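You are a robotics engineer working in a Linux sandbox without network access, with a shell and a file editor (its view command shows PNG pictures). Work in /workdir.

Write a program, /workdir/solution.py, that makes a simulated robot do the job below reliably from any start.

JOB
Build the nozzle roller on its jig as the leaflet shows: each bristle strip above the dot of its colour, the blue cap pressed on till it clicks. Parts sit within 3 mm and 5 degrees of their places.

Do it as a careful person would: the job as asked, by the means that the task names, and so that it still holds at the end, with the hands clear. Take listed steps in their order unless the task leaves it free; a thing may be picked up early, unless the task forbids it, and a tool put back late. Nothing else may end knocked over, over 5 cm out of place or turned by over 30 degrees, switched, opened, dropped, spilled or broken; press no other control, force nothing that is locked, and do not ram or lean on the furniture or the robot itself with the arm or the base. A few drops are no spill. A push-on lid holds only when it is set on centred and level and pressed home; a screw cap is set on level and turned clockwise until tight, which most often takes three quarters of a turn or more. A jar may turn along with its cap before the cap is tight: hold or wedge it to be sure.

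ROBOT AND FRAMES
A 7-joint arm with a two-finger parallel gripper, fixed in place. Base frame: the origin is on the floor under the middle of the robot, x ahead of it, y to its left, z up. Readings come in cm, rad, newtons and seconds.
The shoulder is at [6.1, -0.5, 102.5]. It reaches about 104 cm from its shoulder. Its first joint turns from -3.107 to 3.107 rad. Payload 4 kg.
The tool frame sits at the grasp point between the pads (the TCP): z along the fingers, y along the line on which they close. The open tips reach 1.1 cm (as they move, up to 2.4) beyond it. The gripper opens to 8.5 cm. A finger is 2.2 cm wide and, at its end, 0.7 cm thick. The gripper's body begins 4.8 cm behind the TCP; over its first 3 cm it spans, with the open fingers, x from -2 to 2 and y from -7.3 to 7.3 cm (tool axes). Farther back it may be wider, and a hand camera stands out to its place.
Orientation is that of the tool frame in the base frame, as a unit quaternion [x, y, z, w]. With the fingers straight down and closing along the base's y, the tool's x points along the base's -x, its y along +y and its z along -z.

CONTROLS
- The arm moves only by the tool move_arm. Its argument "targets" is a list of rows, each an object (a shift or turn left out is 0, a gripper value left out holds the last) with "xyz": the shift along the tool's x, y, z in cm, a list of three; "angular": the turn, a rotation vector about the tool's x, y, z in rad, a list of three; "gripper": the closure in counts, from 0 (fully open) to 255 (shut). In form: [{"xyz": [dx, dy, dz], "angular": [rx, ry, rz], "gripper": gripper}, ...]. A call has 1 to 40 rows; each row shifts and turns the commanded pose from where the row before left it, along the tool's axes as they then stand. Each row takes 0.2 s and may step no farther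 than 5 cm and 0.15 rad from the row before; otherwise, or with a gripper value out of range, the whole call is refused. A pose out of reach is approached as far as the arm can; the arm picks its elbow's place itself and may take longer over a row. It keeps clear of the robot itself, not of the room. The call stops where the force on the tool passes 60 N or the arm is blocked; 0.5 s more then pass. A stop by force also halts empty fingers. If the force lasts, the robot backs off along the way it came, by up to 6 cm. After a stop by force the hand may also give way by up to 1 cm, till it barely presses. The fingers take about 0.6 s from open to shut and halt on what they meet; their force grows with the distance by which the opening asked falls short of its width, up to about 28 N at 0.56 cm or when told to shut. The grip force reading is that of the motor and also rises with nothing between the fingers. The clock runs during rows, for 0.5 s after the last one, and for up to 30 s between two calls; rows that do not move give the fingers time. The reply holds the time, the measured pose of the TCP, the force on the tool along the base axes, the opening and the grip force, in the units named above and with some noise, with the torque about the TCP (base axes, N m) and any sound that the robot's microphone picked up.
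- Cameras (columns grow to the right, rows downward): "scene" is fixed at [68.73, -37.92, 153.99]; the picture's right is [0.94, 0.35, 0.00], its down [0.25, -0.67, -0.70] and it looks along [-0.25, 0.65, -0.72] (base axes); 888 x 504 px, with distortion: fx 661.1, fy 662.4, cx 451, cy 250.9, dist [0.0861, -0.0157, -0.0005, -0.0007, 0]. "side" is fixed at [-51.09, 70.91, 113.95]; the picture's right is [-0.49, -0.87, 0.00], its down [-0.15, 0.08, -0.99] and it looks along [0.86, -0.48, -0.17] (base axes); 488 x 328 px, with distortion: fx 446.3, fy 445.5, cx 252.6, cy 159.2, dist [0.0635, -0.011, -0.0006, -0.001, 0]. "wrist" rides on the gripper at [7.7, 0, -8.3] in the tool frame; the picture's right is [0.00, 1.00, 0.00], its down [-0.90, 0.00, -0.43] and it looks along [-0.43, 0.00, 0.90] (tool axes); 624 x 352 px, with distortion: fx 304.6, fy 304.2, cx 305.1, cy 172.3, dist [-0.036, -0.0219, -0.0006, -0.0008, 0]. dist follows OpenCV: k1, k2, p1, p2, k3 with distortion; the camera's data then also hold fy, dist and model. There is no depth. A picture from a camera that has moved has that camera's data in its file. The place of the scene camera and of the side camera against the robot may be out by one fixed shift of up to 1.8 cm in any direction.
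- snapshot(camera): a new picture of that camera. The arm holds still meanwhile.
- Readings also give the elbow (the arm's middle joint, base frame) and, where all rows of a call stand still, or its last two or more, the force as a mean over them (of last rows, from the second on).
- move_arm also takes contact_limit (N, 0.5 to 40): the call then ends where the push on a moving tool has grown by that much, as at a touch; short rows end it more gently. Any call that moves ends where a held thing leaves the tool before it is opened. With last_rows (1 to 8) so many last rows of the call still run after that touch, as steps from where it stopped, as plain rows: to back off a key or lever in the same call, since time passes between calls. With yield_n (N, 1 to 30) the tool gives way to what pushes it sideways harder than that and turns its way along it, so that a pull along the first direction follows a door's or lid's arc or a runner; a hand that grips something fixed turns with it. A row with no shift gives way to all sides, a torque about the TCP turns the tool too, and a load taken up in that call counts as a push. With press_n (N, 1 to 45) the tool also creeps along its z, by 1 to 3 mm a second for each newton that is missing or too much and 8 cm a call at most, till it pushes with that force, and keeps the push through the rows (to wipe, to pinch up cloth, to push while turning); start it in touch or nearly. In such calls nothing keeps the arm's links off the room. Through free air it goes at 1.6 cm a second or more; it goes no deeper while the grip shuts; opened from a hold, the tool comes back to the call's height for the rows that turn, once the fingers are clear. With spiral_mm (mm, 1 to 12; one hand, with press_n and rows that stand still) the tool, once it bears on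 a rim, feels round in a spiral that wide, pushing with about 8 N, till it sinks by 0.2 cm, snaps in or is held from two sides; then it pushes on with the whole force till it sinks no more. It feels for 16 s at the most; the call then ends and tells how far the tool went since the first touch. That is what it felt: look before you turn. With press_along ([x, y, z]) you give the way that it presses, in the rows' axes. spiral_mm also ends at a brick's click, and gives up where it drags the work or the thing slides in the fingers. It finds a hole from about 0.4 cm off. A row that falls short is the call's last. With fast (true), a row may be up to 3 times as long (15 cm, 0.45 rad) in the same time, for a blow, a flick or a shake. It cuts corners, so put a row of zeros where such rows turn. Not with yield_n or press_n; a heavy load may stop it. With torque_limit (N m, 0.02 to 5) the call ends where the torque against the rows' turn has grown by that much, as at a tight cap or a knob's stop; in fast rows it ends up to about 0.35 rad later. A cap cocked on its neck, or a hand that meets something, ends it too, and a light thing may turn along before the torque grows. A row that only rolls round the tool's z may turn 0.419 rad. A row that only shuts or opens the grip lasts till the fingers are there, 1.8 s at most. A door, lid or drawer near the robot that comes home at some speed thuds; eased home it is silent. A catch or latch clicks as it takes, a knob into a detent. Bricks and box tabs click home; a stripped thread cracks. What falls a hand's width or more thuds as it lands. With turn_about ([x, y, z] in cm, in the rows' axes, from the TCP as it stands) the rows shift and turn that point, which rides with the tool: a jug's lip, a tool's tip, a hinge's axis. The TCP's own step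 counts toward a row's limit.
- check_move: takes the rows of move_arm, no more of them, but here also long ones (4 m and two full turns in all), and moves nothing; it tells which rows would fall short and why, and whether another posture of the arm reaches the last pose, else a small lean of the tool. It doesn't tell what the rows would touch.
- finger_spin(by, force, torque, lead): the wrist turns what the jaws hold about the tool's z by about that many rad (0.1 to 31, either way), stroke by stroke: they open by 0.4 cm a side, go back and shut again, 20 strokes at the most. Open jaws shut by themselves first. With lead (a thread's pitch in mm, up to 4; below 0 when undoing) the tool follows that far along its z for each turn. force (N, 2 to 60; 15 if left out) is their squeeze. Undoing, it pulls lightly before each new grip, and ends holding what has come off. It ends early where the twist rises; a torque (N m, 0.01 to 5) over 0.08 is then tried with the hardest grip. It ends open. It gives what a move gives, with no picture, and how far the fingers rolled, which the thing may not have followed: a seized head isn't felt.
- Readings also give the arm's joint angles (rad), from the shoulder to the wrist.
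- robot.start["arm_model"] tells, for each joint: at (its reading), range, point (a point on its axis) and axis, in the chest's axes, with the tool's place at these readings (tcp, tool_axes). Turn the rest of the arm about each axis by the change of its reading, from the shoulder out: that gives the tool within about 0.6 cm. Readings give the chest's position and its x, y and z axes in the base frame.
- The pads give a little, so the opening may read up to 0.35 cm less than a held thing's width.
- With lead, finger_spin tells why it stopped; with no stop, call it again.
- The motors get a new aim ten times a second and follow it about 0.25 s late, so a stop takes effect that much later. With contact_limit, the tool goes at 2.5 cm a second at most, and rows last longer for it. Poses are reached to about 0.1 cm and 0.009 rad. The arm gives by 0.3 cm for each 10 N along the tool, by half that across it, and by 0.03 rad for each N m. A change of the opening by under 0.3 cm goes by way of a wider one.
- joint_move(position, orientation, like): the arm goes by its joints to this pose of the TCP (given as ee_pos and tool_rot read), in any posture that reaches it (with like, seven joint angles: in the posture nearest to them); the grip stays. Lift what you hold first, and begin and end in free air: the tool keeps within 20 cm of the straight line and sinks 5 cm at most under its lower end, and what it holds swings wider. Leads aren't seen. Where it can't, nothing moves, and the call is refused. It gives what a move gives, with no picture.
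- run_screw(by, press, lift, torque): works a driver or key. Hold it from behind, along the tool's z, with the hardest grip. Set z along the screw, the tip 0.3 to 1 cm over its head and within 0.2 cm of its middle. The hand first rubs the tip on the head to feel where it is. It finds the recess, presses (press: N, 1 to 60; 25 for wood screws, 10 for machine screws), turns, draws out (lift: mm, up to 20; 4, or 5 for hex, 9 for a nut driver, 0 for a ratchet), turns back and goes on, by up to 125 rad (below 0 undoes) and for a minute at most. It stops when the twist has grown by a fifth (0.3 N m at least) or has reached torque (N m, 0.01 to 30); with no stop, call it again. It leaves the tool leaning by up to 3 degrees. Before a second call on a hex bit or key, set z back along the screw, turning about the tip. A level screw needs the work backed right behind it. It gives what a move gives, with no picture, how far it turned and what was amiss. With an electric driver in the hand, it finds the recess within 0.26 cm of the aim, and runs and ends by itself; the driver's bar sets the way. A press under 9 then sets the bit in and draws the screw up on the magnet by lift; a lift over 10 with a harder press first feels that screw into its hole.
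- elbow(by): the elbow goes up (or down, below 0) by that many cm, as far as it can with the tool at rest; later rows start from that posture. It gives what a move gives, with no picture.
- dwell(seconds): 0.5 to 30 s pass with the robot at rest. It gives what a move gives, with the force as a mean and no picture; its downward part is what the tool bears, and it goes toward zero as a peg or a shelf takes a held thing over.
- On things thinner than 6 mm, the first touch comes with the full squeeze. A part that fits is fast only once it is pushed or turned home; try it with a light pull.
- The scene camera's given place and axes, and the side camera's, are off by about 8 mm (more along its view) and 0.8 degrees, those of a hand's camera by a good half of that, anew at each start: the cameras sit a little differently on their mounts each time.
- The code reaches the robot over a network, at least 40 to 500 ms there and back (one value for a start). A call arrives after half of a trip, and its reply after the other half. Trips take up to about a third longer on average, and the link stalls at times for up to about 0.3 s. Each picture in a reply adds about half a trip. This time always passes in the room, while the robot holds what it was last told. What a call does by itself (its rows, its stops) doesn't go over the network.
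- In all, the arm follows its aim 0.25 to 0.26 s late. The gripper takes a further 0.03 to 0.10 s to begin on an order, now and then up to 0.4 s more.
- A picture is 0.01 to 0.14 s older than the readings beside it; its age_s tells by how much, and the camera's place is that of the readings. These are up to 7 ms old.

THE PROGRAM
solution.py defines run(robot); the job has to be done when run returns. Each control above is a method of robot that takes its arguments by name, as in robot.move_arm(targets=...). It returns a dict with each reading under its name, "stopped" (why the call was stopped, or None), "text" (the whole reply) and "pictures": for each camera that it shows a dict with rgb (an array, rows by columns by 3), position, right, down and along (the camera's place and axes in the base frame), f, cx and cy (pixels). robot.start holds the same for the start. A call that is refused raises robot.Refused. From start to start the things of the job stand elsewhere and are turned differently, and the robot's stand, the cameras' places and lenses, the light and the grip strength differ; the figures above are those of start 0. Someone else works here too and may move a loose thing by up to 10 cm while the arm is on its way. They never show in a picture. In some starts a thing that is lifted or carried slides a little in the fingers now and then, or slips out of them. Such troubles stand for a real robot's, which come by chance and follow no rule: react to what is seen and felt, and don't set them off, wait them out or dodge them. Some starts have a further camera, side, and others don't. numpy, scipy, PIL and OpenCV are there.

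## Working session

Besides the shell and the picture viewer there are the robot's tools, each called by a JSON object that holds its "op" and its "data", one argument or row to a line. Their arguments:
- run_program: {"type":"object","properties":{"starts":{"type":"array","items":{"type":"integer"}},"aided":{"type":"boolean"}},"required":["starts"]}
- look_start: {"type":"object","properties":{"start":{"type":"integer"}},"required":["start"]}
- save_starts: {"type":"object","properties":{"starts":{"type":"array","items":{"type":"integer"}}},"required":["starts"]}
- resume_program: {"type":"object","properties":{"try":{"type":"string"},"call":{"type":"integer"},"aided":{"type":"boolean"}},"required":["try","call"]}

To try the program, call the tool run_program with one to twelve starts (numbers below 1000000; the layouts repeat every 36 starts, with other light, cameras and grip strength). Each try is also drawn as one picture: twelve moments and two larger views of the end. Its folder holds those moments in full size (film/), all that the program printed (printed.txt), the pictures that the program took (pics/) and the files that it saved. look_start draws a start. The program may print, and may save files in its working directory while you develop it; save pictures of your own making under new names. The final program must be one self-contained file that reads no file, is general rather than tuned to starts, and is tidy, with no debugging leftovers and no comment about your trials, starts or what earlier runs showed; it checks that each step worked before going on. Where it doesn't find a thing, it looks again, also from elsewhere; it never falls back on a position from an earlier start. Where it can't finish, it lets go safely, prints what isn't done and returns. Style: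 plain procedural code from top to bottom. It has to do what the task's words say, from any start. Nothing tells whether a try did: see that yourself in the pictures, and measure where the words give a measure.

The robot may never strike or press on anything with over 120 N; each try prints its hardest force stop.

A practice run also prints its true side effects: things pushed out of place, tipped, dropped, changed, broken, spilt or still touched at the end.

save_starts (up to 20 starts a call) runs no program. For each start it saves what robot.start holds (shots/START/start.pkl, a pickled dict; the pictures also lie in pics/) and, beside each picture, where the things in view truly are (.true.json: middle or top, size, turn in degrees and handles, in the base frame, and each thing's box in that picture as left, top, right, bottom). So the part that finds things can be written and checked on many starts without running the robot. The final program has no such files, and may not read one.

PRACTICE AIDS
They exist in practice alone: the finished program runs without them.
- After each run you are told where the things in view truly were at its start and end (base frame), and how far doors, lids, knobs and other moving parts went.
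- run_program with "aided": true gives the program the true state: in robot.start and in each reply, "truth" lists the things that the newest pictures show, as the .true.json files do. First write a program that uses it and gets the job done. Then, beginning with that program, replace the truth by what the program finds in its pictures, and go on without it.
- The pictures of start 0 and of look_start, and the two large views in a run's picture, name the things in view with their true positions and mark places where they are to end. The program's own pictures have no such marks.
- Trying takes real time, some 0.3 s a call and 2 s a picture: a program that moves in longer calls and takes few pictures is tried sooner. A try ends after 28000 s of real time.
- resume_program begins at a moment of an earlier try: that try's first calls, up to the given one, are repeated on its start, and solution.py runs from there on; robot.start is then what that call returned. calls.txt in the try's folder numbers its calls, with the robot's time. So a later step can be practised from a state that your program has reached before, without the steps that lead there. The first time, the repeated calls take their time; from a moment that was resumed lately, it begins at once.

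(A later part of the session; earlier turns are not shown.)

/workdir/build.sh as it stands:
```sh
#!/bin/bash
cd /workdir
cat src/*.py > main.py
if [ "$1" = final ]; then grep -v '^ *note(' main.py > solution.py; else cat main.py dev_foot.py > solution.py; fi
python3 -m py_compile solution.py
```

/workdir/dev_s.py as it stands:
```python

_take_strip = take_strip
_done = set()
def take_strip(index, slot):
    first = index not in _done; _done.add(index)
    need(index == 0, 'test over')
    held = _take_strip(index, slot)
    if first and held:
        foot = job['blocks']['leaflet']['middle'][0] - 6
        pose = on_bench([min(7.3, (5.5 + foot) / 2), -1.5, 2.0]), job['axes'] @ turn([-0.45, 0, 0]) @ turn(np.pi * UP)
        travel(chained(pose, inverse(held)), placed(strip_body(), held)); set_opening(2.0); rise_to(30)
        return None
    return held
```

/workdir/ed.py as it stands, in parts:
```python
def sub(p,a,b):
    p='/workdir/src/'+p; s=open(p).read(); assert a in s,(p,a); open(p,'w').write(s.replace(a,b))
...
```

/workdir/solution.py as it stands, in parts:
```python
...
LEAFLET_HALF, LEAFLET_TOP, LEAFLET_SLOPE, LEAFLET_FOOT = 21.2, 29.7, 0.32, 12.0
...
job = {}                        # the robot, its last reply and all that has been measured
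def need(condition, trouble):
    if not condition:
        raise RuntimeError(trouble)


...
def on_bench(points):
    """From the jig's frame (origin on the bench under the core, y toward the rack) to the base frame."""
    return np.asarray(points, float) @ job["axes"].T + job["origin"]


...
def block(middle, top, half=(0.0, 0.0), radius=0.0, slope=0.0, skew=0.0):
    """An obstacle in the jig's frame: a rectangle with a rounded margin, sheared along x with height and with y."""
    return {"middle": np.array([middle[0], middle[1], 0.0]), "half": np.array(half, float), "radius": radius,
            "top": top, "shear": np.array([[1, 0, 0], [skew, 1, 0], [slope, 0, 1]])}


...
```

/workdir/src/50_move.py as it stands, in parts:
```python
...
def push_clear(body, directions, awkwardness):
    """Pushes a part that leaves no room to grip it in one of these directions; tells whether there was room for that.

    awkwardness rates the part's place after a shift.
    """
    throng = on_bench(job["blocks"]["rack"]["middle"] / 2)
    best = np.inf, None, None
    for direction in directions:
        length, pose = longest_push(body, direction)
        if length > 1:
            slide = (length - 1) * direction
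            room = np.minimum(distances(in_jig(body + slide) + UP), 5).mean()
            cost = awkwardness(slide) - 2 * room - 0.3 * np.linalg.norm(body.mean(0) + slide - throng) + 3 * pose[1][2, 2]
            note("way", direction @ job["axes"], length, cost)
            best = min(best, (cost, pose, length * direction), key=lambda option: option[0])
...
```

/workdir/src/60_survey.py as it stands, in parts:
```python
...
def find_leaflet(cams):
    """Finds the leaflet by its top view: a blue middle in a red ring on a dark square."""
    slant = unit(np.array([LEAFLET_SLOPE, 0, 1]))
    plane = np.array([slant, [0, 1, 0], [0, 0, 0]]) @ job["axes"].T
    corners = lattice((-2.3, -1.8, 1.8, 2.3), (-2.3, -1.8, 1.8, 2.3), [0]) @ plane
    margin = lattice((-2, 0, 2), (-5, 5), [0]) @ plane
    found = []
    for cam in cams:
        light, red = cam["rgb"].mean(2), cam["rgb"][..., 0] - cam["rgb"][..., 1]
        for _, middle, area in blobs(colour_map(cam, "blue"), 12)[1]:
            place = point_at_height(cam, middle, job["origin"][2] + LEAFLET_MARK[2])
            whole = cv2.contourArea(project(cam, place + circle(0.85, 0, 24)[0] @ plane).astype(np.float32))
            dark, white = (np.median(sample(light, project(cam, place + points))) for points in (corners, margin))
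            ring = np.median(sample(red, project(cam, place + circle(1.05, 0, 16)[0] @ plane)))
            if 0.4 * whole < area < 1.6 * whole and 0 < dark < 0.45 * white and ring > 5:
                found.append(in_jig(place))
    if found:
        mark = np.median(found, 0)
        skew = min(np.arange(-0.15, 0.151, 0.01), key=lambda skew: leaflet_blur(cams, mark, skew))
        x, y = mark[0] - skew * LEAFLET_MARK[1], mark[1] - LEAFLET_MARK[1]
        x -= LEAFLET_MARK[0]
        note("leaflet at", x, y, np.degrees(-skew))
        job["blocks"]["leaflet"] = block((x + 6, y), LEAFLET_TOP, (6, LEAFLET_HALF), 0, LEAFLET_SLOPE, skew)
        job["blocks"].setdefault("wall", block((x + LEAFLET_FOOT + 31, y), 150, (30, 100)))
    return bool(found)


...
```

```bash
cd /workdir && cat src/70_strips* src/80_discs*
```

```text
# ---------------------------------------------------------------- the bristle strips
# A strip's frame lies in the middle of the lower edge of its foot's back, x toward the bristles, z up.

def strip_body():
    return box_points([0, -FOOT_HALF, 0], [STRIP_DEPTH, FOOT_HALF, STRIP_LENGTH])


def strip_outline(lowest):
    """The edges that show from above and behind, down to this height on the strip."""
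    top = STRIP_LENGTH
    pieces = [segment((0, -0.2, top), (0, 0.2, top), 6)]
    if lowest == 0:
        pieces.append(segment((0, -0.2, 0), (0, 0.2, 0), 6))
    for side in (-1, 1):
        pieces += [segment((FOOT_THICK, side * 0.29, top), (FOOT_THICK, side * 0.33, top), 3),
                   segment((0, side * FOOT_HALF, lowest + 0.9), (0, side * FOOT_HALF, top - 0.2), 14),
                   segment((0.05, side * FOOT_HALF, top), (0.12, side * FOOT_HALF, top), 2),
                   segment((0.4, side * WEB_HALF, top), (0.95, side * WEB_HALF, top), 4)]
    return joined(pieces)


def strip_grip(lean):
    """The tool's pose in the strip's frame: near the top, the pads on the bristles alone, so that they pass the core."""
    return np.array([STRIP_DEPTH + max(-2.4 * np.sin(lean), 0), 0, STRIP_LENGTH - 0.6]), hand_down(0.0, lean)


def easiest_grip(stops):
    """The most upright grip with which the arm reaches the strip at all these poses."""
    return strip_grip(max(np.radians(np.arange(-12, 16, 3)), key=lambda lean: -2 * abs(lean) + min(
        1.0, *[spare_reach(chained(stop, strip_grip(lean))) for stop in stops])))


def match_strip(cam, colour, lowest, expected, changes, spread):
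    """Finds the strip by its colour among the changes to the expected pose, then by its edges; None if it is not there."""
    top = STRIP_LENGTH
    on, off = [], []
    for side in (-1, 1):
        on += [segment((0, side * 0.25, lowest + 0.5), (0, side * 0.25, top - 0.5), 8),
               segment((-0.3, side * 0.32, top), (0.2, side * 0.32, top), 8)]
        off += [segment((0, side * 0.6, lowest + 0.5), (0, side * 0.6, top - 0.5), 8),
                segment((0.26, side * 0.36, top), (0.76, side * 0.36, top), 8)]
    if lowest == 0:
        on.append(segment((0, 0, 0.1), (0, 0, 3), 12))
        off.append(segment((0, 0, -3), (0, 0, -0.1), 12))
    strength = colour_map(cam, colour, 0.12) * np.tanh(np.ptp(cam["rgb"], axis=2) / 40)
    pinch = chained(expected, (STRIP_PINCH, np.eye(3)))
    on, off = (sample(strength, overlays(cam, joined(pieces)[0] - STRIP_PINCH, pinch, changes)).mean(1) for pieces in (on, off))
    best = np.argmax(on - off - 0.04 * np.abs(changes[:, 2]))
    points, tangents = strip_outline(lowest)
    tinted = dict(cam, rgb=cam["rgb"] - 0.65 * cam["rgb"].mean(2, keepdims=True))
    found, share = fit_outline(tinted, (points - STRIP_PINCH, tangents), moved(pinch, changes[best]), np.array(spread))
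    note("strip fit", lowest, on[best], off[best], share, chained(inverse(pinch), found)[0], turn_of(expected[1].T @ found[1]))
    return chained(found, (-STRIP_PINCH, np.eye(3))) if share > 0.4 and on[best] > 2 * off[best] + 0.15 else None


def strip_in_rack(colour, expected):
    changes = lattice(np.arange(-1.2, 1.21, 0.06), np.arange(-0.9, 0.91, 0.06), [0], [0], [0], [0])
    found = match_strip(picture(), colour, RACK_TOP, expected, changes, [0.2, 0.2, 0.02, 0.01, 0.003, 0.01])
    return found and (placed(STRIP_PINCH, found) - expected[1] @ STRIP_PINCH, expected[1])


def strip_in_hand(colour, held):
    """The strip's pose in the tool frame as the camera sees it, or None."""
    cam = picture()
    changes = lattice(np.arange(-0.18, 0.19, 0.06), np.arange(-0.12, 0.13, 0.06), np.arange(-2.4, 1.21, 0.6),
                      [0], np.arange(-0.36, 0.361, 0.008), [0])
    found = match_strip(cam, colour, 0, chained(cam["pose"], held), changes, [0.06, 0.15, 0.12, 0.015, 0.03, 0.004])
    return found and chained(inverse(cam["pose"]), found)


def take_strip(index, slot):
    """Draws the strip out of the rack; returns its pose in the tool frame, or None."""
    colour, place = job["strips"][index]
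    strip = on_bench(place + [0, 1.0, RACK_STRIP_TOP - STRIP_LENGTH]), job["axes"] @ turn(-np.pi / 2 * UP)
    grip = easiest_grip([strip, raised(strip, 6), raised(slot, 1), raised(slot, -STRIP_LENGTH)])
    set_opening(2.4)
    need(travel(raised(chained(strip, grip), 3.6)), "the hand did not get to the rack")
    strip = strip_in_rack(colour, strip)
    if strip is None:
        return None
    goal = chained(strip, grip)[0]
    shift(goal + 3.4 * UP - where(ORIGIN))
    if home_in(ORIGIN, goal, 2, 4):
        send([{"gripper": 255}, {}, {}])
    note("gripped", opening(), job["reply"]["ft_force"], where(ORIGIN) - goal)
    if not 0.25 < opening() < 0.65:
        set_opening(2.4)
        shift(4 * UP, 1.0)
        return None
    held = chained(inverse(tool_pose()), strip)[0] * [1, 0, 1], inverse(grip)[1]
    job["blocks"].pop(f"strip {index}", None)
    job["taken"] = tool_pose(), placed(strip_body(), held)
    shift((RACK_TOP + 1.5) * UP, 1.0)
    return held


def take_up_slack(held, slack):
    """Stands a strip that hangs by its very end on the bench and slides the fingers down it; returns its new pose."""
    if stand_on_bench(placed(strip_body(), held), tool_pose()[1]):
        along = chained(tool_pose(), held)[1][:, 2]
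        start = where(ORIGIN)
        send([{"gripper": 245}, {}])
        note("! eased", opening(), job["reply"]["grasp_force"], job["reply"]["ft_force"])
        shift(-slack * along, 0.3, contact_limit=25)
        note("! slid", opening(), job["reply"]["grasp_force"], job["reply"]["ft_force"], where(ORIGIN) - start)
        send([{"gripper": 255}, {}, {}])
        held = held[0] + (start - where(ORIGIN)) @ tool_pose()[1], held[1]
    shift(3 * UP, 1.0)
    return held


def start_strip(colour, held, slot, locate):
    """Brings the strip's lower end into the slot; returns its pose in the tool frame, or None if it is gone."""
    aims = (0, 0), (0, 0), (0.08, 0), (-0.08, 0), (0, 0.08), (0, -0.08), (0.16, 0), (-0.16, 0), (0.25, 0), (-0.25, 0)
    for attempt, aim in enumerate(aims):
        aside = 0 if locate is strip_in_hand else 1.3 * (-1) ** attempt
        beside = moved(slot, np.array([1.3 + 0.5 * (attempt % 3), aside, 1.0, 0, 0, 0]))
        for _ in range(4):
            travel(chained(beside, inverse(held)), placed(strip_body(), held))
            held = locate(colour, held) if opening() > 0.2 else None
            if held is None:
                return None
            slack = placed(STRIP_LENGTH * UP, held)[2] + 0.6
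            if locate is strip_in_hand and slack > 1.6:
                held = take_up_slack(held, slack)
            elif np.linalg.norm(turn_of(chained(tool_pose(), held)[1].T @ slot[1])) < 0.013:
                break
        target = slot[0] + aim @ toward(heading_now() + np.array([0, np.pi / 2]))
        shift(target + UP - where(held[0]), 0.7, rest=1)
        if home_in(held[0], target + 0.2 * UP, 3, 3):
            lower(held[0], target[2] - 1.3, 0.15, 3)
        if 0.3 < target[2] - where(held[0])[2] < 1.0:
            lower(held[0], target[2] - 1.3, 0.15, 4)
        depth = target[2] - where(held[0])[2]
        note("depth", depth, slot[1].T @ (where(held[0]) - target), slot[1].T @ job["reply"]["ft_force"])
        if depth > 1.0:
            return held
        held = held[0] + tool_pose()[1].T @ (depth * UP), held[1]
        shift((1.0 + max(depth, 0)) * UP, 0.5)
    note("! put back")
    put_back()
    return None


def seat_strip(colour, held, slot, locate):
    """Lets the held strip down its slot as far as the hand has room; tells whether it is then felt to be seated."""
    held = start_strip(colour, held, slot, locate)
    left = 0.0
    if held:
        hand, seated = hand_points(opening() + 1.2), chained(raised(slot, CORE_FOOT - CORE_TOP), inverse(held))
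        while locate is not strip_in_hand and left < 9 and gap(raised(seated, left), hand) < 0.8:
            left += 0.25
        slide_down(held[0], job["origin"][2] + CORE_FOOT + left, 0.4)
    set_opening(opening() + 1.6)
    top, heading = placed(np.array([STRIP_DEPTH - 0.1, 0, CORE_FOOT + STRIP_LENGTH - CORE_TOP]), slot), bearing_of(slot[1][:, 0])
    if left and hover(top + (left + 0.5) * UP, heading, 0.0):
        lower(fingertip(0) * UP, top[2] + 0.5, 0.5, 10)
    proud = feel_top(top, heading)
    need(proud < 0.25, f"a {colour} strip is stuck above its seat")
    return proud > -0.25


def square_strip(colour, slot):
    """Pinches the tips of the seated strip's bristles, which sets it straight in its slot."""
    seated = raised(slot, CORE_FOOT - CORE_TOP)
    pinch = chained(moved(seated, np.array([0.3, 0, 1.0, 0, 0, 0])), easiest_grip([seated]))
    set_opening(1.6)
    need(travel(raised(pinch, 3)) and home_in(ORIGIN, pinch[0], 3, 4), f"a {colour} strip could not be checked")
    send([{"gripper": 255}, {}, {}])
    pinched = opening()
    note("squared", opening(), job["reply"]["ft_force"], gap(pinch, hand_points(1.6), [n for n in job["blocks"] if "strip" in n]))
    set_opening(1.6)
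    rise_to(SHAFT_TOP + 4.5)
    need(pinched > 0.2, f"a {colour} strip is no longer in its slot")


# ---------------------------------------------------------------- the round parts
# A round part's frame lies in the middle of its underside, z up.

def ring_score(cam, name, cells, on_edge):
    """For each cell of the bench plan: how well this part shows there (0 to 1), and whether the cell is in view."""
    radius = DISCS[name]["radius"]
    height, face = (2 * radius, 0.2) if on_edge else (DISCS[name]["height"], 0.7 * radius)
    top, foot = (project(cam, on_bench(cells + level * UP)) for level in (height, 0))

    def ring(plan, radius):
        return np.array([np.roll(plan, tuple(offset), (0, 1))
                         for offset in np.round(circle(radius / PLAN_STEP, 0, 16)[0][:, :2]).astype(int)])

    light = np.log(cam["rgb"].mean(2) + 5)
    grey = np.clip((45 - np.ptp(cam["rgb"], axis=2)) / 15, 0, 1)
    cross = cv2.getStructuringElement(cv2.MORPH_CROSS, (3, 3))
    likeness = {"guard": colour_map(cam, "red"), "cap": colour_map(cam, "blue"), "pulley": light / 0.14,
                "bearing": (0.6 * cv2.dilate(light, cross) - 1.6 * cv2.erode(light, cross)) / 0.6}[name]
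    upper, lower = sample(likeness, top), sample(likeness, foot)
    inner = ring(upper, face)
    contrast = np.clip(inner - np.minimum(ring(upper, radius + 0.45), ring(lower, radius + 0.45)), 0, 1)
    if name in ("pulley", "bearing"):
        plain = np.maximum(sample(grey, foot), cells[..., 2] > 0)
        contrast *= ring(sample(grey, top), face) * ring(plain, radius + 0.45)
    hiding = set(job["blocks"]) - {*DISCS, "wall", "beyond", "tools"}
    high, low = unhidden(cam, hiding - {"plate", "rack"}), unhidden(cam, hiding)
    clear = [np.where(cells[..., 2] > 0, sample(high, pixels), sample(low, pixels)) for pixels in (top, foot)]
    visible = ring(clear[0], face) * ring(clear[1], radius + 0.45) > 0.5
    score = np.sort(np.where(visible, contrast, 1), 0)[1:6].mean(0)
    if name == "pulley" and not on_edge:
        score *= np.clip((inner.mean(0) - upper) / 1.8, 0, 1)
    return score, visible.mean(0) > 0.6


def disc_places(cams, name, astray=False):
    """(score, place in the jig's frame) of the spots where this part may lie, the likeliest first.

    A part that has gone astray may also lie on the plate or the rack, or stand on its edge.
    """
    steps = np.arange(-34, 34, PLAN_STEP)
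    cells = lattice(steps, steps, [0]).reshape(len(steps), -1, 3)
    cells, score = resting(cells) if astray else cells, 0
    for on_edge in range(1 + astray):
        scores, views = np.array([ring_score(cam, name, cells, on_edge) for cam in cams]).swapaxes(0, 1)
        mean = np.sum(scores * views, 0) / np.maximum(views.sum(0), min(len(cams), 1.7))
        score = np.maximum(score, (1 - 0.4 * on_edge) * cv2.GaussianBlur(mean, (0, 0), 0.8))
    score *= np.hypot(cells[..., 0], cells[..., 1]) > CORE_RADIUS + DISCS[name]["radius"]
    score *= distances(cells, set(job["blocks"]) - {"leaflet", "wall"}) > 0
    if len(cams) > 1:
        score *= 0.4 + 0.6 * over_bench(cells, 0.5)
    found = []
    while score.max() > 0.2 and len(found) < 6:
        peak = cells.reshape(-1, 3)[np.argmax(score)]
        close = np.linalg.norm((cells - peak)[..., :2], axis=2) < 2
        weights = close * np.maximum(score - 0.85 * score.max(), 0)
        found.append((score.max(), np.append(np.tensordot(weights, cells, 2)[:2] / weights.sum(), peak[2])))
        score[close] = 0
    return found


def note_disc(name, spot):
    job["blocks"][name] = dict(block(spot, spot[2] + DISCS[name]["height"], radius=DISCS[name]["radius"] + 0.1), spot=spot)


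def find_discs(names, astray=None, misses=()):
    """Looks over the bench until all these parts show clearly; spots where a close look failed count for less."""
    cams = []
    for camera_at in ((-8, -14), (-8, 14), (5, -8), (4, 16), (-20, 0), (8, -22), (-16, -24), (-16, 24)):
        cams.append(overview(camera_at))
        if len(cams) > (3 if astray else 1):
            job["bench"] = find_bench(cams)
            best = {name: max([(score * 0.7 ** sum(np.linalg.norm(spot - miss) < 1.5 for miss in misses), spot)
                               for score, spot in disc_places(cams, name, name == astray)],
                              key=lambda found: found[0], default=(0, None)) for name in names}
            if min(score for score, _ in best.values()) > 0.9 - 0.07 * len(cams):
                break
    if job.pop("jostled", False):
        find_leaflet(cams)
    note("discs", len(cams), {name: (round(float(s), 2), p is not None and p.round(1).tolist()) for name, (s, p) in best.items()}, job["bench"])
    for name, (score, spot) in best.items():
        job["blocks"].pop(name, None)
        if score > (0.1 if name == astray else 0.25):
            note_disc(name, spot)
    return cams


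def disc_body(name):
    return np.vstack([circle(DISCS[name]["radius"], level, 12)[0] for level in (0, DISCS[name]["height"])])


def disc_outline(name, facing):
    """The edges of a round part that show to a camera in this direction (in the part's frame)."""
    radius, height = DISCS[name]["radius"], DISCS[name]["height"]
    if name == "bearing":
        inner, outer = circle(SEAL_INNER, SEAL_TOP, 24), circle(SEAL_OUTER, SEAL_TOP, 24)
        return joined([(inner[0], -inner[1]), outer])
    arc = facing + np.radians(np.linspace(-80, 80, 21))
    pieces = [(radius * toward(arc), toward(arc + np.pi / 2)),
              (height * UP - radius * toward(arc), toward(arc - np.pi / 2))]
    return joined(pieces if name == "cap" else pieces + [circle(BORE_RADIUS, height, 14)])


def match_disc(cam, name, expected, changes, spread):
    """Finds the part's outline among the changes to the expected pose; returns the pose and how well it shows."""
    points, tangents = disc_outline(name, bearing_of(placed(cam["position"], inverse(expected))))
    smooth = cv2.GaussianBlur(cam["rgb"], (0, 0), 0.6)
    inner, outer = (sample(smooth, overlays(cam, points + side * np.cross(tangents, UP), expected, changes))
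                    for side in (-0.08, 0.08))
    if name == "bearing":
        scores = np.tanh(np.log((outer.mean(2) + 5) / (inner.mean(2) + 5)) / 0.4).mean(1)
    else:
        scores = np.tanh(np.linalg.norm(inner - outer, axis=2) / 40).mean(1)
    found, share = fit_outline(cam, (points, tangents), moved(expected, changes[np.argmax(scores)]), np.array(spread))
    note("disc fit", name, scores.max(), share, chained(inverse(expected), found)[0], turn_of(expected[1].T @ found[1]))
    return found, min(share, scores.max())


def disc_grip(name, lean):
    """The tool's pose in the part's frame, the fingertips just above its underside."""
    axes = hand_down(0.0, lean)
    return (0.15 + 1.1 * abs(np.sin(lean))) * UP - fingertip(2 * DISCS[name]["radius"]) * axes[:, 2], axes


def plan_pick(name, place):
    """Heading, lean and opening that give the most room to take the part at this place, or None."""
    diameter = 2 * DISCS[name]["radius"]
    under = [other for other, thing in job["blocks"].items() if thing["top"] < in_jig(place)[2] + 0.2]
    best = np.inf, None
    for width in (diameter + 1.4, diameter + 0.7):
        body = hand_points(width)
        for heading, lean in lattice(np.radians(np.arange(-180, 180, 10)), np.radians(np.arange(-25, 26, 5))):
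            pose = chained((place, turn(heading * UP)), disc_grip(name, lean))
            reach = min(spare_reach(pose), spare_reach(raised(pose, LOOK_HEIGHT)))
            cost = (5 * abs(lean) + max(abs(wrist_roll(pose)) - 2.5, 0) + 0.5 * max(1.5 - reach, 0) + 0.8 * (width < diameter + 1)
                    + 0.05 * abs(wrist_roll(pose) - job["reply"]["joint angles"][6]))
            if reach > -0.5 and cost < best[0]:
                room = gap(pose, body, [name] + under, bench=False)
                cost += 3 * max(1.2 - room, 0) + 0.6 * (not in_sight(name, place, raised(pose, LOOK_HEIGHT)))
                if room > 0.15 and cost < best[0]:
                    best = cost, (heading, lean, width)
    note("plan", name, in_jig(place), best)
    return best[1]


def in_sight(name, place, pose):
    """Whether the camera, with the tool at this pose, sees the whole of the part at this place."""
    eye = placed(CAMERA_PLACE, pose)
    rim = place + circle(DISCS[name]["radius"], 0.3, 8)[0]
    return gap((ORIGIN, np.eye(3)), np.linspace(eye, rim, 40).reshape(-1, 3), [name], bench=False) > 0


def close_look(name, spot, grasp, heading):
    """The pose of the part at or near this spot, seen from above its grasp; None if it does not show."""
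    body = hand_points(opening())
    views = [raised((grasp[0] + ahead * toward(heading), grasp[1]), LOOK_HEIGHT + higher)
             for ahead, higher in ((0, 0), (2.5, 0), (5, 0), (5, 4))]
    clear = [view for view in views if in_sight(name, on_bench(spot), view) and gap(view, body) > 1 and spare_reach(view) > -0.4]
    if not travel((clear + views)[0]):
        return None
    cam = picture()
    spots = [spot] + [place for score, place in disc_places([cam], name) if score > 0.5 and np.linalg.norm(place - spot) < 12]
    changes = lattice(*[np.arange(-0.8, 0.81, 0.04)] * 2, [0], [0], [0], [0])
    part, quality = max((match_disc(cam, name, (on_bench(place), turn(heading * UP)), changes, [0.2, 0.2, 0.01, 0.001, 0.001, 0.001])
                         for place in spots), key=lambda found: found[1])
    return part if quality > 0.35 else None


def take_disc(name):
    """Takes the part that lies flat at or near its noted spot; returns its pose in the tool frame, or None."""
    diameter, spot = 2 * DISCS[name]["radius"], job["blocks"][name]["spot"]
    for _ in range(3):
        plan = plan_pick(name, on_bench(spot))
        if plan is None:
            return None
        heading, lean, width = plan
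        grip = disc_grip(name, lean)
        set_opening(width)
        part = close_look(name, spot, chained((on_bench(spot), turn(heading * UP)), grip), heading)
        if part is None:
            return None
        spot, before = in_jig(part[0]), spot
        note_disc(name, spot)
        if np.linalg.norm(spot - before) < 0.7:
            break
    goal = chained(part, grip)[0]
    shift(goal + LOOK_HEIGHT * UP - where(ORIGIN), 1.5)
    shift(goal + (DISCS[name]["height"] + 1.0) * UP - where(ORIGIN), 1.5, rest=1)
    if not home_in(ORIGIN, goal, 2, 4):
        shift(0.12 * UP, rest=1)
    if where(ORIGIN)[2] < goal[2] + 0.3:
        send([{"gripper": 255}, {}, {}])
    note("gripped", opening(), job["reply"]["ft_force"], where(ORIGIN) - goal)
    if not diameter - 0.4 < opening() < diameter + 0.2:
        set_opening(width)
        shift(LOOK_HEIGHT * UP, 1.5)
        return None
    held = chained(inverse(tool_pose()), part)[0] * [1, 0, 1], inverse(grip)[1]
    job["taken"] = tool_pose(), placed(disc_body(name), held)
    shift(2 * UP, 1.0)
    return held


def shaft_pose(held):
    """The held part's pose on the top of the shaft, turned so that arm and hand have the most room."""
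    body = hand_points(opening())

    def cost(part):
        poses = [chained(moved(part, np.array([out, 0, up, 0, 0, 0])), inverse(held)) for out, up in ((2.6, 1.5), (0, -3))]
        return (max(2 - min(map(spare_reach, poses)), 0) + max(abs(wrist_roll(poses[0])) - 2.4, 0)
                + max(3 - gap(poses[0], body), 0) + 0.05 * abs(wrist_roll(poses[0]) - job["reply"]["joint angles"][6]))

    return min(((job["origin"] + SHAFT_TOP * UP, turn(heading * UP)) for heading in np.radians(np.arange(0, 360, 15))), key=cost)


def thread_disc(name, held):
    """Brings the held part onto the shaft; returns its pose in the tool frame, or None if it is gone."""
    radius = DISCS[name]["radius"]
    top = shaft_pose(held)
    beside = moved(top, np.array([radius + 0.5, 0, 1.2, 0, 0, 0]))
    slides = lattice(np.arange(-0.8, 0.81, 0.03), np.arange(-0.12, 0.13, 0.04), [0], [0], [0], [0])
    enough = 0.8 if name == "cap" else 1.0
    for attempt in range(5):
        travel(chained(beside, inverse(held)), placed(disc_body(name), held))
        if opening() < 2 * radius - 0.5:
            return None
        cam = picture()
        part, share = match_disc(cam, name, chained(cam["pose"], held), slides, [0.2, 0.1, 0.03, 0.003, 0.01, 0.001])
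        if share > 0.3:
            held = chained(inverse(cam["pose"]), part)
        shift(top[0] + UP - where(held[0]), 1.0, rest=1)
        if home_in(held[0], top[0] + 0.15 * UP, 3, 3):
            lower(held[0], top[0][2] - enough - 0.2, 0.15, 5)
        depth = top[0][2] - where(held[0])[2]
        note("depth", depth, top[1].T @ (where(held[0]) - top[0]), top[1].T @ job["reply"]["ft_force"])
        if depth < enough and (depth > -0.15 or attempt > 0):
            send([{}] * 3, press_n=4 if name == "cap" else 8, spiral_mm=3, press_along=(tool_pose()[1].T @ -UP).tolist())
            note("spiral", top[1].T @ (where(held[0]) - top[0]))
            lower(held[0], top[0][2] - enough - 0.2, 0.15, 5)
        if top[0][2] - where(held[0])[2] > enough:
            return held
        held = held[0] + tool_pose()[1].T @ (min(depth, 0.1) * UP), held[1]
        shift((top[0][2] + 1.2 - where(held[0])[2]) * UP, 0.5)
    note("! does not go on")
    rise_to(SHAFT_TOP + 5)
    stand_on_bench(placed(disc_body(name), held), tool_pose()[1])
    return None


def press_cap(top):
    """Presses on the cap with the shut fingertips, harder each time, until it clicks; returns how proud it stands."""
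    tip = fingertip(0) * UP
    need(hover(top, heading_now(), 0.0), "the cap is stuck above its seat")
    for force in (20, 30, 40):
        send([{}] * 8, press_n=force)
        proud = where(tip)[2] - top[2]
        clicked = "snap" in job["heard"] or "click" in job["heard"]
        note("press", force, proud, job["reply"]["ft_force"])
        if proud < -0.2 or (clicked and proud < 0.07):
            return proud
    need(clicked, "the cap did not click home")
    return proud


def seat_disc(name, held):
    """Lets the held part down the shaft; tells whether its top is then felt where it belongs."""
    radius, height, seat = (DISCS[name][key] for key in ("radius", "height", "seat"))
    job["heard"] = ""
    held = thread_disc(name, held)
    if held and name != "cap":
        slide_down(held[0], job["origin"][2] + seat, 0.15)
    set_opening(2 * radius + 1.6)
    rise_to(SHAFT_TOP + 4.5)
    top = job["origin"] + (seat + height) * UP
    proud = press_cap(top) if name == "cap" else feel_top(top, heading_now(), 2 * SHAFT_RADIUS + 0.5)
    rise_to(SHAFT_TOP + 4.5)
    need(proud < 0.25, f"the {name} is stuck above its seat")
    if proud < -0.2:
        note("! disc lost", name)
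        return False
    job["blocks"][f"fitted {name}"] = block((0, 0), seat + height, radius=radius)
    return True
```

```bash
cd /workdir && cat src/85_fallen* src/87_astray* src/90_run*
```

```text
# ---------------------------------------------------------------- finding a strip that has fallen

def rolled(strip, angle):
    """The strip turned about its length."""
    return chained(strip, (STRIP_MIDDLE - turn(angle * UP) @ STRIP_MIDDLE, turn(angle * UP)))


def strip_mass(cams, colour):
    """A strip's pose along the longest body of this colour that the pictures agree on, or None."""
    steps = np.arange(-32, 36, 0.4)
    cells = lattice(steps, steps, np.arange(0.4, 12, 0.5))
    tall = [name for name in job["blocks"] if name.startswith(("core", "shaft", "strip", "leaflet"))]
    total, views = colour_votes(cams, colour, on_bench(cells), tall)
    solid = (total > np.maximum(0.7 * views, 1.4)) & over_bench(cells, -1.5)
    labels, count = ndimage.label(ndimage.binary_dilation(solid.reshape(len(steps), len(steps), -1)))
    bodies = [on_bench(cells[solid & (labels.ravel() == label + 1)]) for label in range(count)]
    body = max(bodies, key=lambda body: len(body) * min(np.linalg.norm(np.ptp(body, axis=0)), 10) ** 2, default=[])
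    if len(body) < 20:
        return None
    along = np.linalg.svd(body - body.mean(0), full_matrices=False)[2][0]
    level = unit(np.cross(UP, along) + 1e-6)
    axes = np.column_stack([level, np.cross(along, level), along])
    note("mass", len(body), in_jig(body.mean(0)), along @ job["axes"], np.ptp(body @ axes, axis=0))
    return body.mean(0) - axes @ STRIP_MIDDLE, axes


def strip_cover(cam, pose, pixels, blur):
    """How much of each pixel the strip covers at this pose; the thin tips of its bristles hardly show."""
    outside = []
    for depth, half, inset in ((FOOT_THICK, FOOT_HALF, 0), (WEB_DEPTH, WEB_HALF, 0), (STRIP_DEPTH - 0.1, 0.17, BRISTLE_INSET)):
        corners = project(cam, placed(lattice((0, depth), (-half, half), (inset, STRIP_LENGTH - inset)), pose))
        hull = corners[cv2.convexHull(corners.astype(np.float32), returnPoints=False)[:, 0]]
        normals = unit(np.roll(hull, -1, 0) - hull)[:, ::-1] * [1, -1]
        outside.append(np.max(pixels @ normals.T - np.sum(hull * normals, 1), 1))
    return 0.5 - 0.5 * np.tanh(np.min(outside, 0) / blur)


def fit_silhouette(cams, colour, start, pivot, spread):
    """Pulls the strip onto the pixels of its colour, moving it in the pivot's frame; returns its pose and the match."""
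    maps = [cv2.morphologyEx(colour_map(cam, colour, 0.12), cv2.MORPH_CLOSE, np.ones((3, 3))) for cam in cams]
    change, spread = np.zeros(6), np.array(spread)

    def pose(change):
        return chained(moved(pivot, change), chained(inverse(pivot), start))

    for margin, blur, stride in ((2.5, 5.0, 13), (1.0, 2.0, 5), (0.5, 0.8, 2)):
        around = STRIP_MIDDLE + lattice(*[(-1, 1)] * 3) * (STRIP_MIDDLE + [0, FOOT_HALF, 0] + margin)
        views = []
        for cam, weights in zip(cams, maps):
            pixels = np.argwhere(outline_mask(cam, placed(around, pose(change))) * cam["free"])[::stride, ::-1]
            if len(pixels):
                views.append((cam, pixels, sample(cv2.GaussianBlur(weights, (0, 0), 0.85 * blur - 0.4), pixels)))
        if not views:
            return start, 0.0
        seen = np.concatenate([view[2] for view in views])

        def cover(change):
            return np.concatenate([strip_cover(cam, pose(change), pixels, blur) for cam, pixels, _ in views])

        change = least_squares(lambda change: np.append(cover(change) - seen, change / spread), change,
                               x_scale=spread, ftol=1e-4, max_nfev=20).x
    return pose(change), np.minimum(cover(change), seen).sum() / (np.maximum(cover(change), seen).sum() + 20)


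def ribbing(cams, strip):
    """How much more ribbed the strip looks where its bristles should be than where its foot should be."""
    lines = lattice((0.3, 0.5, 1.6, 1.9), [0], np.arange(0.5, STRIP_LENGTH - 0.5, 0.15))
    total = 0
    for cam in cams:
        pixels = project(cam, placed(lines, strip)).reshape(2, 2, -1, 2)
        steps = np.abs(np.diff(sample(np.log(cam["rgb"].max(2) + 10), pixels)))
        clear = sample(cam["free"], pixels).min((0, 1))[1:] > 0.9
        total += np.mean(np.minimum(steps, 0.15) * clear, (1, 2)) @ [-1, 1]
    return total / len(cams)


def unblocked(cams, body):
    """The pictures without the pixels of other strips and of what stands between the camera and these points."""
    views = []
    for cam in cams:
        rays = in_jig(np.linspace(body, cam["position"], 40)[1:])
        names = [name for name in job["blocks"] if name.startswith(("strip", "fitted"))]
        for name, margin in (("core", 0.8), ("shaft", 0.8), ("leaflet", 0.8), ("rack", 0.0)):
            if distances(rays, set(job["blocks"]) - {name}).min() < margin:
                names.append(name)
        views.append(dict(cam, free=cv2.erode(unhidden(cam, names), np.ones((5, 5))) > 0))
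    return [view for view in views if view["free"].mean() > 0.3]


def look_round(middle):
    """Close views of this point from all round it."""
    side, cams = np.sign(job["reply"]["joint angles"][6]), []
    for roll, pitch in ((2.3, 52), (0.8, 52), (0.0, 85), (-0.8, 52), (-2.3, 52)):
        go_look(middle, 24, azimuth(middle) + np.pi + side * roll, np.radians(pitch))
        cams.append(picture())
    return cams


def find_fallen(colour, cams):
    """The pose of the loose strip of this colour, from these overviews and close views all round it; or None."""
    for camera_at in ((5, -8), (4, 16), (-20, 0), (-16, -24), (-16, 24), (8, -22)):
        strip = strip_mass(cams, colour) if len(cams) > 3 else None
        if strip:
            break
        cams = cams + [overview(camera_at)]
    if strip is None:
        return None
    close = look_round(placed(STRIP_MIDDLE, strip))
    strip = strip_mass(cams + close, colour) or strip
    for rolls in ((0,), (0, 1, 2, 3)):
        views = unblocked(close, placed(np.linspace(ORIGIN, STRIP_LENGTH * UP, 12) + STRIP_MIDDLE * [1, 0, 0], strip))
        pivot = placed(STRIP_MIDDLE, strip), strip[1]
        fits = [fit_silhouette(views, colour, rolled(strip, roll * np.pi / 2), pivot, [2, 2, 2, 0.5, 0.5, 0.5]) for roll in rolls]
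        strip, match = max(fits, key=lambda fit: fit[1] + 2 * ribbing(views, fit[0]))
    note("fallen", match, ribbing(views, strip), in_jig(placed(STRIP_MIDDLE, strip)), strip[1][:, 2] @ job["axes"], strip[1][2, 0])
    return raised(strip, -0.1) if match > 0.45 and in_jig(placed(STRIP_MIDDLE, strip))[2] > -0.3 else None


def strip_aslant(colour, held):
    """The pose in the tool frame of a strip that was picked up again, as the camera sees it, or None."""
    cam = picture()
    pinch = chained(cam["pose"], (1.5 * UP, np.eye(3)))
    strip, match = fit_silhouette([cam], colour, chained(cam["pose"], held), pinch, [0.003, 0.01, 0.003, 0.002, 0.2, 0.0005])
    note("aslant", match, chained(inverse(cam["pose"]), strip)[0] - held[0], turn_of(cam["pose"][1].T @ strip[1] @ held[1].T))
    return chained(inverse(cam["pose"]), strip) if match > 0.3 else None


# ---------------------------------------------------------------- picking up a strip that has fallen

def fallen_grips(strip):
    """(strip, grip, width, slant, distance from the top) of the grips from above, with either end as the strip's top.

    The slant lies between the fingers and the strip's length; under a right angle, the camera is over the strip.
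    """
    ends = strip, chained(strip, (STRIP_LENGTH * UP, turn([np.pi, 0, 0])))
    sides = ((0, 2 * WEB_HALF, 0.55), (np.pi / 2, STRIP_DEPTH, 0.22), (np.pi, 2 * FOOT_HALF, 0.0), (-np.pi / 2, STRIP_DEPTH, 0.22))
    slants = np.radians([0, 15, 30, 40, 50, 60, 75, 89, 105])
    for end, (side, width, beyond), slant, inset in itertools.product(ends, sides, slants, np.arange(1.4, 11, 1.5)):
        axes = hand_down(side + np.pi, slant)
        if (end[1] @ axes)[2, 2] < -0.55 and inset * np.cos(slant) < 4:
            corner = STRIP_MIDDLE - beyond * toward(side) + (STRIP_LENGTH / 2 - inset) * UP
            tool = corner + 1.1 * np.sign(np.cos(slant)) * axes[:, 0] - fingertip(width) * axes[:, 2]
            yield end, (tool, axes), width, slant, inset


def plan_fallen(strip, slot, detour, chance, rolls=(0, 0.3, -0.3, 0.6, -0.6)):
    """Cost and choice of the best grip: one that takes the strip straight to its slot or, at the detour's cost, any other."""
    askew = wrap(4 * bearing_of(strip[1][2])) / 4 * (abs(strip[1][2, 2]) < 0.8)
    best = np.inf, None
    for roll in askew + np.array(rolls):
        for end, grip, width, slant, inset in fallen_grips(rolled(strip, roll)):
            cost, direct = detour + 0.15 * abs(inset - STRIP_LENGTH / 2) + abs(np.cos(slant)), False
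            if slant < 0.9 and inset < 3 and abs(roll) < 0.45:
                high, low = (chained(raised(slot, height), grip) for height in (1, -3.5))
                if gap(low, hand_points(width + 1.2)) > 0.4 and gap(high, hand_points(width)) > 2:
                    unsure = 0.5 * (inset - 1.4) + 2 * (width > 2 and slant < 0.5)
                    cost, direct = min((cost, False), (strain(high) + strain(low) + unsure, True))
            cost += abs(roll - askew) + job["dice"].uniform(0, chance)
            for spare in (1.3, 0.6):
                if cost + strain(chained(end, grip)) < best[0]:
                    total = cost + 1.3 - spare + crowding(chained(end, grip), hand_points(width + spare))
                    best = min(best, (total, (end, grip, width, spare, direct)), key=lambda plan: plan[0])
        if best[0] < 6:
            break
    return best


def lay_flat(held, slot, chance):
    """Lays the held strip on its side on a clear part of the bench, turned so that it can be taken to its slot."""
    places = spare_places() + 0.35 * UP
    flats = [rolled((on_bench(place) - axes @ STRIP_MIDDLE, axes), side) for place in places for side in (0, np.pi)
             for axes in turn(np.radians(np.arange(0, 360, 30))[:, None] * UP) @ turn([np.pi / 2, 0, 0])]
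    hand, body = hand_points(opening() + 1.4), strip_body()
    options = []
    for flat, roll in itertools.product(flats, (0.0, 0.95, -0.95)):
        goal = chained(raised(rolled(flat, roll), abs(roll) + 0.1), inverse(held))
        if abs(goal[1][2, 1]) < 0.3 + abs(roll) / 2.5 and goal[1][2, 2] < -0.4:
            cost = strain(goal) + abs(roll) + max(4 - gap(flat, body, bench=False), 0) + job["dice"].uniform(0, chance)
            options.append((cost + 0.02 * np.linalg.norm(goal[0] - where(ORIGIN)), flat, goal))
    best = np.inf, job["taken"][0]
    for cost, flat, goal in sorted(options, key=lambda option: option[0])[:150]:
        if cost < best[0] - 0.3:
            cost += crowding(raised(goal, 0.3), hand)
        if cost < best[0] - 0.3:
            best = min(best, (cost + min(plan_fallen(flat, slot, np.inf, 0, [0])[0], 12), goal), key=lambda option: option[0])
    note("lay", best[0], in_jig(best[1][0]), best[1][1][:, 2] @ job["axes"])
    if travel(raised(best[1], 3), placed(body, held)):
        lower(ORIGIN, best[1][0][2] - 0.2, 0.3, 3)
        job["laid"] = True
    withdraw(opening() + 1.6)


def take_fallen(colour, slot, chance):
    """Picks the strip up from wherever it fell; returns its pose in the tool frame, or None if it is not ready for the slot."""
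    strip = find_fallen(colour, find_discs(list(DISCS)))
    if strip is None:
        return None
    cost, plan = plan_fallen(strip, slot, 10 if job.pop("laid", False) else 3.5, chance)
    if cost > 16:
        note("! no plan", cost)
        directions = toward(bearing_of(strip[1][:, 2]) + np.radians([-12, 0, 12, 90, 168, 180, 192, 270]))
        push_clear(placed(strip_body(), strip), directions,
                   lambda slide: min(plan_fallen((strip[0] + slide, strip[1]), slot, 3.5, 0)[0], 20))
        return None
    strip, grip, width, spare, direct = plan
    goal = chained(strip, grip)
    note("rescue", cost, width, spare, direct, grip[0], goal[1][:, 2] @ job["axes"])
    job["blocks"]["fallen"] = block(in_jig(goal[0]), in_jig(placed(strip_body(), strip))[:, 2].max(), radius=1)
    holding = grasp(goal, width + spare)
    del job["blocks"]["fallen"]
    if not holding:
        return None
    offset = tool_pose()[1].T @ (goal[0] - where(ORIGIN)) * [1, 0, 1]
    held = inverse(grip)[0] + offset, inverse(grip)[1]
    job["taken"] = tool_pose(), placed(strip_body(), held)
    shift(4 * UP, 0.7)
    if direct and abs(opening() - width) < 0.25:
        return held
    if opening() > 0.2:
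        lay_flat(held, slot, chance)
    return None


# ---------------------------------------------------------------- a round part that has gone astray

def rim_match(cam, body, shifts):
    """For each shift of this convex body: how much of its silhouette lies on edges, and how much of it is in view."""
    corners = project(cam, body).astype(np.float32)
    hull = cv2.convexHull(corners)[:, 0]
    hull = np.vstack([hull, hull[:1]])
    run = np.append(0, np.cumsum(np.linalg.norm(np.diff(hull, axis=0), axis=1)))
    rim = np.column_stack([np.interp(np.linspace(0, run[-1], 32, endpoint=False), run, column) for column in hull.T])
    across = 1.6 * unit(np.roll(rim, 1, 0) - np.roll(rim, -1, 0))[:, ::-1] * [1, -1]
    pixels = rim + (project(cam, body.mean(0) + shifts) - project(cam, body.mean(0)))[:, None]
    contrast = np.linalg.norm(sample(cam["rgb"], pixels + across) - sample(cam["rgb"], pixels - across), axis=2)
    visible = sample(cam["free"], pixels)
    return np.mean(np.tanh(contrast / 40) * visible, 1), visible.mean(1)


def hollowness(cams, middle, axis):
    """How hollow the cap's face on this side of its middle looks: the shading between its centre and its rim."""
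    plane = np.linalg.svd(axis[None])[2][::-1]
    face = middle + DISCS["cap"]["height"] / 2 * axis
    total, views = 0, 0.1
    for cam in cams:
        inner, outer = (project(cam, face + circle(radius, 0, 16)[0] @ plane) for radius in (0.8, 1.3))
        light = np.log(cam["rgb"][..., 2] + 10)
        weight = max(unit(cam["position"] - face) @ axis - 0.2, 0) * sample(cam["free"], inner).min()
        total, views = total + weight * np.abs(sample(light, outer) - sample(light, inner)).mean(), views + weight
    return total / views


def inspect_disc(name, spot):
    """The part's pose, however it lies at this spot, from close views all round it; None if it does not show."""
    radius, height = DISCS[name]["radius"], DISCS[name]["height"]
    job["blocks"][name]["top"] = spot[2] + 2 * radius
    views = unblocked(look_round(on_bench(spot + radius * UP)), on_bench(spot + circle(radius, height, 8)[0]))
    floors = resting(spot + lattice(*[np.arange(-1.5, 1.51, 0.12)] * 2, [0]))
    floors = np.vstack([floors * [1, 1, 0] + level * UP for level in np.unique(floors[:, 2])])
    tilts = [ORIGIN] + [tilt * toward(angle) for tilt, angle in lattice((0.5, np.pi / 2), np.radians(np.arange(0, 360, 15)))]
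    best = 0.0, None
    for tilt in tilts:
        body = disc_body(name) @ turn(tilt).T
        foot = on_bench(spot) - np.append(body.mean(0)[:2], body[:, 2].min())
        shifts = on_bench(floors) - on_bench(spot)
        on_edges, in_view = sum((np.array(rim_match(view, foot + body, shifts)) for view in views), np.zeros((2, len(shifts))))
        scores = on_edges / np.maximum(in_view, 1.5) - 0.06 * tilt.any()
        best = max(best, (scores.max(), (foot + shifts[np.argmax(scores)], turn(tilt))), key=lambda found: found[0])
    score, part = best
    note("! inspected", name, score, part and in_jig(placed(height / 2 * UP, part)), part and part[1][:, 2] @ job["axes"])
    if score < 0.53:
        return None
    if name == "cap":
        upper, lower = (hollowness(views, placed(height / 2 * UP, part), side * part[1][:, 2]) for side in (1, -1))
        note("! hollow", upper, lower)
        if upper > (lower or 0.12):
            return chained(part, (height * UP, turn([np.pi, 0, 0])))
    return part


def turn_disc(name, part):
    """Takes a part that stands on edge or upside down, and lays it down up to a quarter turn nearer to right side up.

    Tells whether there was room to grip it.
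    """
    width, body = 2 * DISCS[name]["radius"], placed(disc_body(name), part)
    hand, axis = hand_points(width + 1.2), part[1][:, 2]
    wanted = np.arccos(np.clip(axis[2], 0, 1))
    bearings = np.radians(np.arange(0, 360, 20)) if axis[2] < -0.99 else [bearing_of(axis)]
    best = np.inf, None, None
    for bearing, way, lean in lattice(bearings, (1, -1), np.radians(np.arange(-40, 56, 5))):
        axes = hand_down(bearing + (way < 0) * np.pi, lean)
        tip = body.mean(0) + 0.5 * axes[:, 2]
        tip[2] = max(tip[2], body[:, 2].min() + 0.15 + 1.1 * abs(np.sin(lean)))
        goal, last = (tip - fingertip(width) * axes[:, 2], axes), np.clip(lean + way * wanted, -0.62, 0.92)
        short = wanted - way * (last - lean)
        if short < (0.3 if axis[2] < -0.5 else 0.7):
            best = min(best, (crowding(goal, hand) + 2 * short + 0.5 * abs(lean), goal, last), key=lambda plan: plan[0])
    cost, goal, last = best
    note("! turn", cost, goal and goal[1][:, 2] @ job["axes"], last)
    if cost > 6:
        return False
    job["blocks"][name] = block(in_jig(body.mean(0)), in_jig(body)[:, 2].max(), radius=width / 2)
    holding = grasp(goal, width + 1.2)
    del job["blocks"][name]
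    if holding:
        carried = placed(body, inverse(goal))
        job["taken"] = tool_pose(), carried
        shift(3 * UP, 0.7)
        stand_on_bench(carried, hand_down(0.0, last))
        withdraw(width + 1.6)
    return True


def push_disc(name, part):
    """Pushes the part to where there is room to grip it; tells whether the hand could get behind it."""
    directions = toward(bearing_of(job["axes"][:, 0]) + np.radians(np.arange(0, 360, 30)))
    return push_clear(placed(disc_body(name), part), directions, lambda slide: 20 * (plan_pick(name, part[0] + slide) is None))


def take_astray(name, others, misses):
    """Seeks the part anywhere and takes it, or else betters how it lies; returns its pose in the tool frame, or None."""
    find_discs([name] + others, name, misses)
    if name not in job["blocks"]:
        return None
    spot = job["blocks"][name]["spot"]
    part = inspect_disc(name, spot)
    del job["blocks"][name]
    held, flat = None, part is not None and part[1][2, 2] > 0.99
    if flat and plan_pick(name, part[0]):
        note_disc(name, in_jig(part[0]))
        progress = held = take_disc(name)
    elif part:
        progress = (not flat and turn_disc(name, part)) or push_disc(name, part)
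    if not (part and progress):
        misses.append(spot)
    return held


# ---------------------------------------------------------------- the job

def slot_of(index):
    """The pose of this strip with its lower end at the mouth of its slot."""
    direction = job["dots"][job["strips"][index][0]] + np.pi * (index % 2)
    return job["origin"] + STRIP_RADIUS * toward(direction) + CORE_TOP * UP, turn(direction * UP)


def fit_strips():
    for index, (colour, _) in enumerate(job["strips"]):
        slot, name, done = slot_of(index), f"strip {index}", False
        for attempt in range(14):
            if name in job["blocks"] and attempt < 3:
                held, locate = take_strip(index, slot), strip_in_hand
            else:
                job["blocks"].pop(name, None)
                held, locate = take_fallen(colour, slot, 0.5 * max(attempt - 1, 0)), strip_aslant
            done = bool(held) and seat_strip(colour, held, slot, locate)
            if done:
                break
            note("! strip not in", attempt)
        need(done, f"a {colour} strip could not be fitted")
        job["blocks"][name] = block(in_jig(placed(STRIP_MIDDLE, slot)), CORE_TOP, radius=STRIP_DEPTH / 2)
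        job["to do"].remove(f"{colour} strip")


def fit_discs():
    names = list(DISCS)
    find_discs(names)
    for index, name in enumerate(names):
        misses, done = [], False
        for _ in range(12):
            if name in job["blocks"]:
                held = take_disc(name)
            else:
                held = take_astray(name, names[index + 1:], misses)
            job["blocks"].pop(name, None)
            done = bool(held) and seat_disc(name, held)
            if done:
                break
        need(done, f"the {name} could not be fitted")
        job["to do"].remove(name)


def square_strips():
    for index in (0, 2, 1, 3):
        square_strip(job["strips"][index][0], slot_of(index))
    job["to do"].remove("last check of the strips")


def clear_away():
    rise_to(SHAFT_TOP + 13)


def run(robot):
    job.clear()
    job.update(robot=robot, reply=robot.start, heard="", taken=None, dice=np.random.default_rng(0), mount=np.zeros(6))
    job["to do"] = ["yellow strip"] * 2 + ["green strip"] * 2 + list(DISCS) + ["last check of the strips"]
    try:
        measure_arm(robot.start)
        survey(calibrate(find_jig()))
        fit_strips()
        fit_discs()
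        square_strips()
    except (RuntimeError, robot.Refused) as trouble:
        note("! stopped", trouble)
        print(f"Stopped: {trouble}.")
    for step in (put_back, clear_away):
        try:
            step()
        except (RuntimeError, robot.Refused) as trouble:
            print(f"While letting go: {trouble}.")
    print("Not done: " + ", ".join(job["to do"]) if job["to do"] else "The roller is built.")
```

```bash
cd /workdir && cat > p.py <<'EOF'
from ed import sub
sub('src/60_survey.py', '''        job["blocks"].setdefault("wall", block((x + LEAFLET_FOOT + 31, y), 150, (30, 100)))
''', '''        job["blocks"].setdefault("wall", block((x + LEAFLET_FOOT + 31, y), 150, (30, 100)))
        job.setdefault("leaflet's place", job["blocks"]["leaflet"]["middle"])
''')
sub('src/50_move.py', '''    throng = on_bench(job["blocks"]["rack"]["middle"] / 2)
''', '''    shoved = np.linalg.norm(job["blocks"]["leaflet"]["middle"] - job["leaflet's place"])
    need(shoved < 2.5, "a part cannot be freed without pushing the leaflet away")
    throng = on_bench(job["blocks"]["rack"]["middle"] / 2)
''')
EOF
cat ed.py; python3 p.py && ./build.sh && cat dev_s.py >> solution.py && python3 -m py_compile solution.py && echo ok; cat dev_foot.py; cat nb.sh
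```

```text
def sub(p,a,b):
    p='/workdir/src/'+p; s=open(p).read(); assert a in s,(p,a); open(p,'w').write(s.replace(a,b))
def between(p,a,b,new):
    p='/workdir/src/'+p; s=open(p).read(); i=s.index(a); j=s.index(b,i) if b else len(s); open(p,'w').write(s[:i]+new+s[j:])


import pickle as _pk, time as _tm, traceback as _tb
_notes = open('notes.txt', 'w')
def note(*a):
    f = lambda x: np.array2string(np.asarray(x), precision=3, suppress_small=True, max_line_width=300) if isinstance(x, (np.ndarray, float, np.floating)) else str(x)
    print('[%d %.0fs]' % (_n[0], job['reply']['t']), *map(f, a), file=_notes, flush=True)
_n = [0]; _log = []
class _Spy:
    def __init__(s, r): s.r = r; s.start = r.start; s.Refused = r.Refused
    def __getattr__(s, name):
        def call(**k):
            _n[0] += 1
            r = getattr(s.r, name)(**k)
            _log.append((_n[0], name, k, r))
            if r.get('stopped') and 'changed by as much' not in r['stopped'] and 'it sank' not in r['stopped']: note('STOP', r['stopped'].split(';')[0][:120], in_jig(np.array(r['ee_pos'])).round(1))
            if r.get('heard'): note('HEARD', r['heard'])
            return r
        return call
_run = run
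def run(robot):
    _log.append((0, 'start', {}, robot.start))
    try:
        _run(_Spy(robot))
    except Exception:
        print(_tb.format_exc()[-150:]); note('CRASH', _tb.format_exc())
    finally:
        _pk.dump((_log, {k: v for k, v in job.items() if k != 'robot'}), open('log.pkl', 'wb'))
#!/bin/bash
# brief event notes
for d in /workdir/runs/$1*; do echo $d | sed 's/.*\///'; grep '! \|fallen\|HEARD\|STOP\|CRASH\|rescue\|lay \|squared' $d/notes.txt | grep -v snap | sed 's/  */ /g; s/\[ /[/g' | sed -E 's/(gripped fallen [^]]*\][^]]*\]).*/\1/; s/^\[([0-9]+) [0-9]+s\]/\1/; s/([0-9]\.[0-9][0-9])[0-9]/\1/g' | cut -c1-120; doneTraceback (most recent call last):
  File "/workdir/p.py", line 2, in <module>
    sub('src/60_survey.py', '''        job["blocks"].setdefault("wall", block((x + LEAFLET_FOOT + 31, y), 150, (30, 100)))
    ~~~^^^^^^^^^^^^^^^^^^^^^^^^^^^^^^^^^^^^^^^^^^^^^^^^^^^^^^^^^^^^^^^^^^^^^^^^^^^^^^^^^^^^^^^^^^^^^^^^^^^^^^^^^^^^^^^^^^^
    ''', '''        job["blocks"].setdefault("wall", block((x + LEAFLET_FOOT + 31, y), 150, (30, 100)))
    ^^^^^^^^^^^^^^^^^^^^^^^^^^^^^^^^^^^^^^^^^^^^^^^^^^^^^^^^^^^^^^^^^^^^^^^^^^^^^^^^^^^^^^^^^^^^^^^^^^^
            job.setdefault("leaflet's place", job["blocks"]["leaflet"]["middle"])
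            ^^^^^^^^^^^^^^^^^^^^^^^^^^^^^^^^^^^^^^^^^^^^^^^^^^^^^^^^^^^^^^^^^^^^^
    ''')
    ^^^^
  File "/workdir/ed.py", line 2, in sub
    p='/workdir/src/'+p; s=open(p).read(); assert a in s,(p,a); open(p,'w').write(s.replace(a,b))
                           ~~~~^^^
FileNotFoundError: [Errno 2] No such file or directory: '/workdir/src/src/60_survey.py'
```

```bash
cd /workdir && sed -i "s#'src/#'#" p.py && python3 p.py && ./build.sh && cat dev_s.py >> solution.py && python3 -m py_compile solution.py && echo ok; ls runs | tail -8
```

```text
ok
035_start175
035_start179
036_start14
036_start147
036_start154
036_start19
036_start25
036_start31
```

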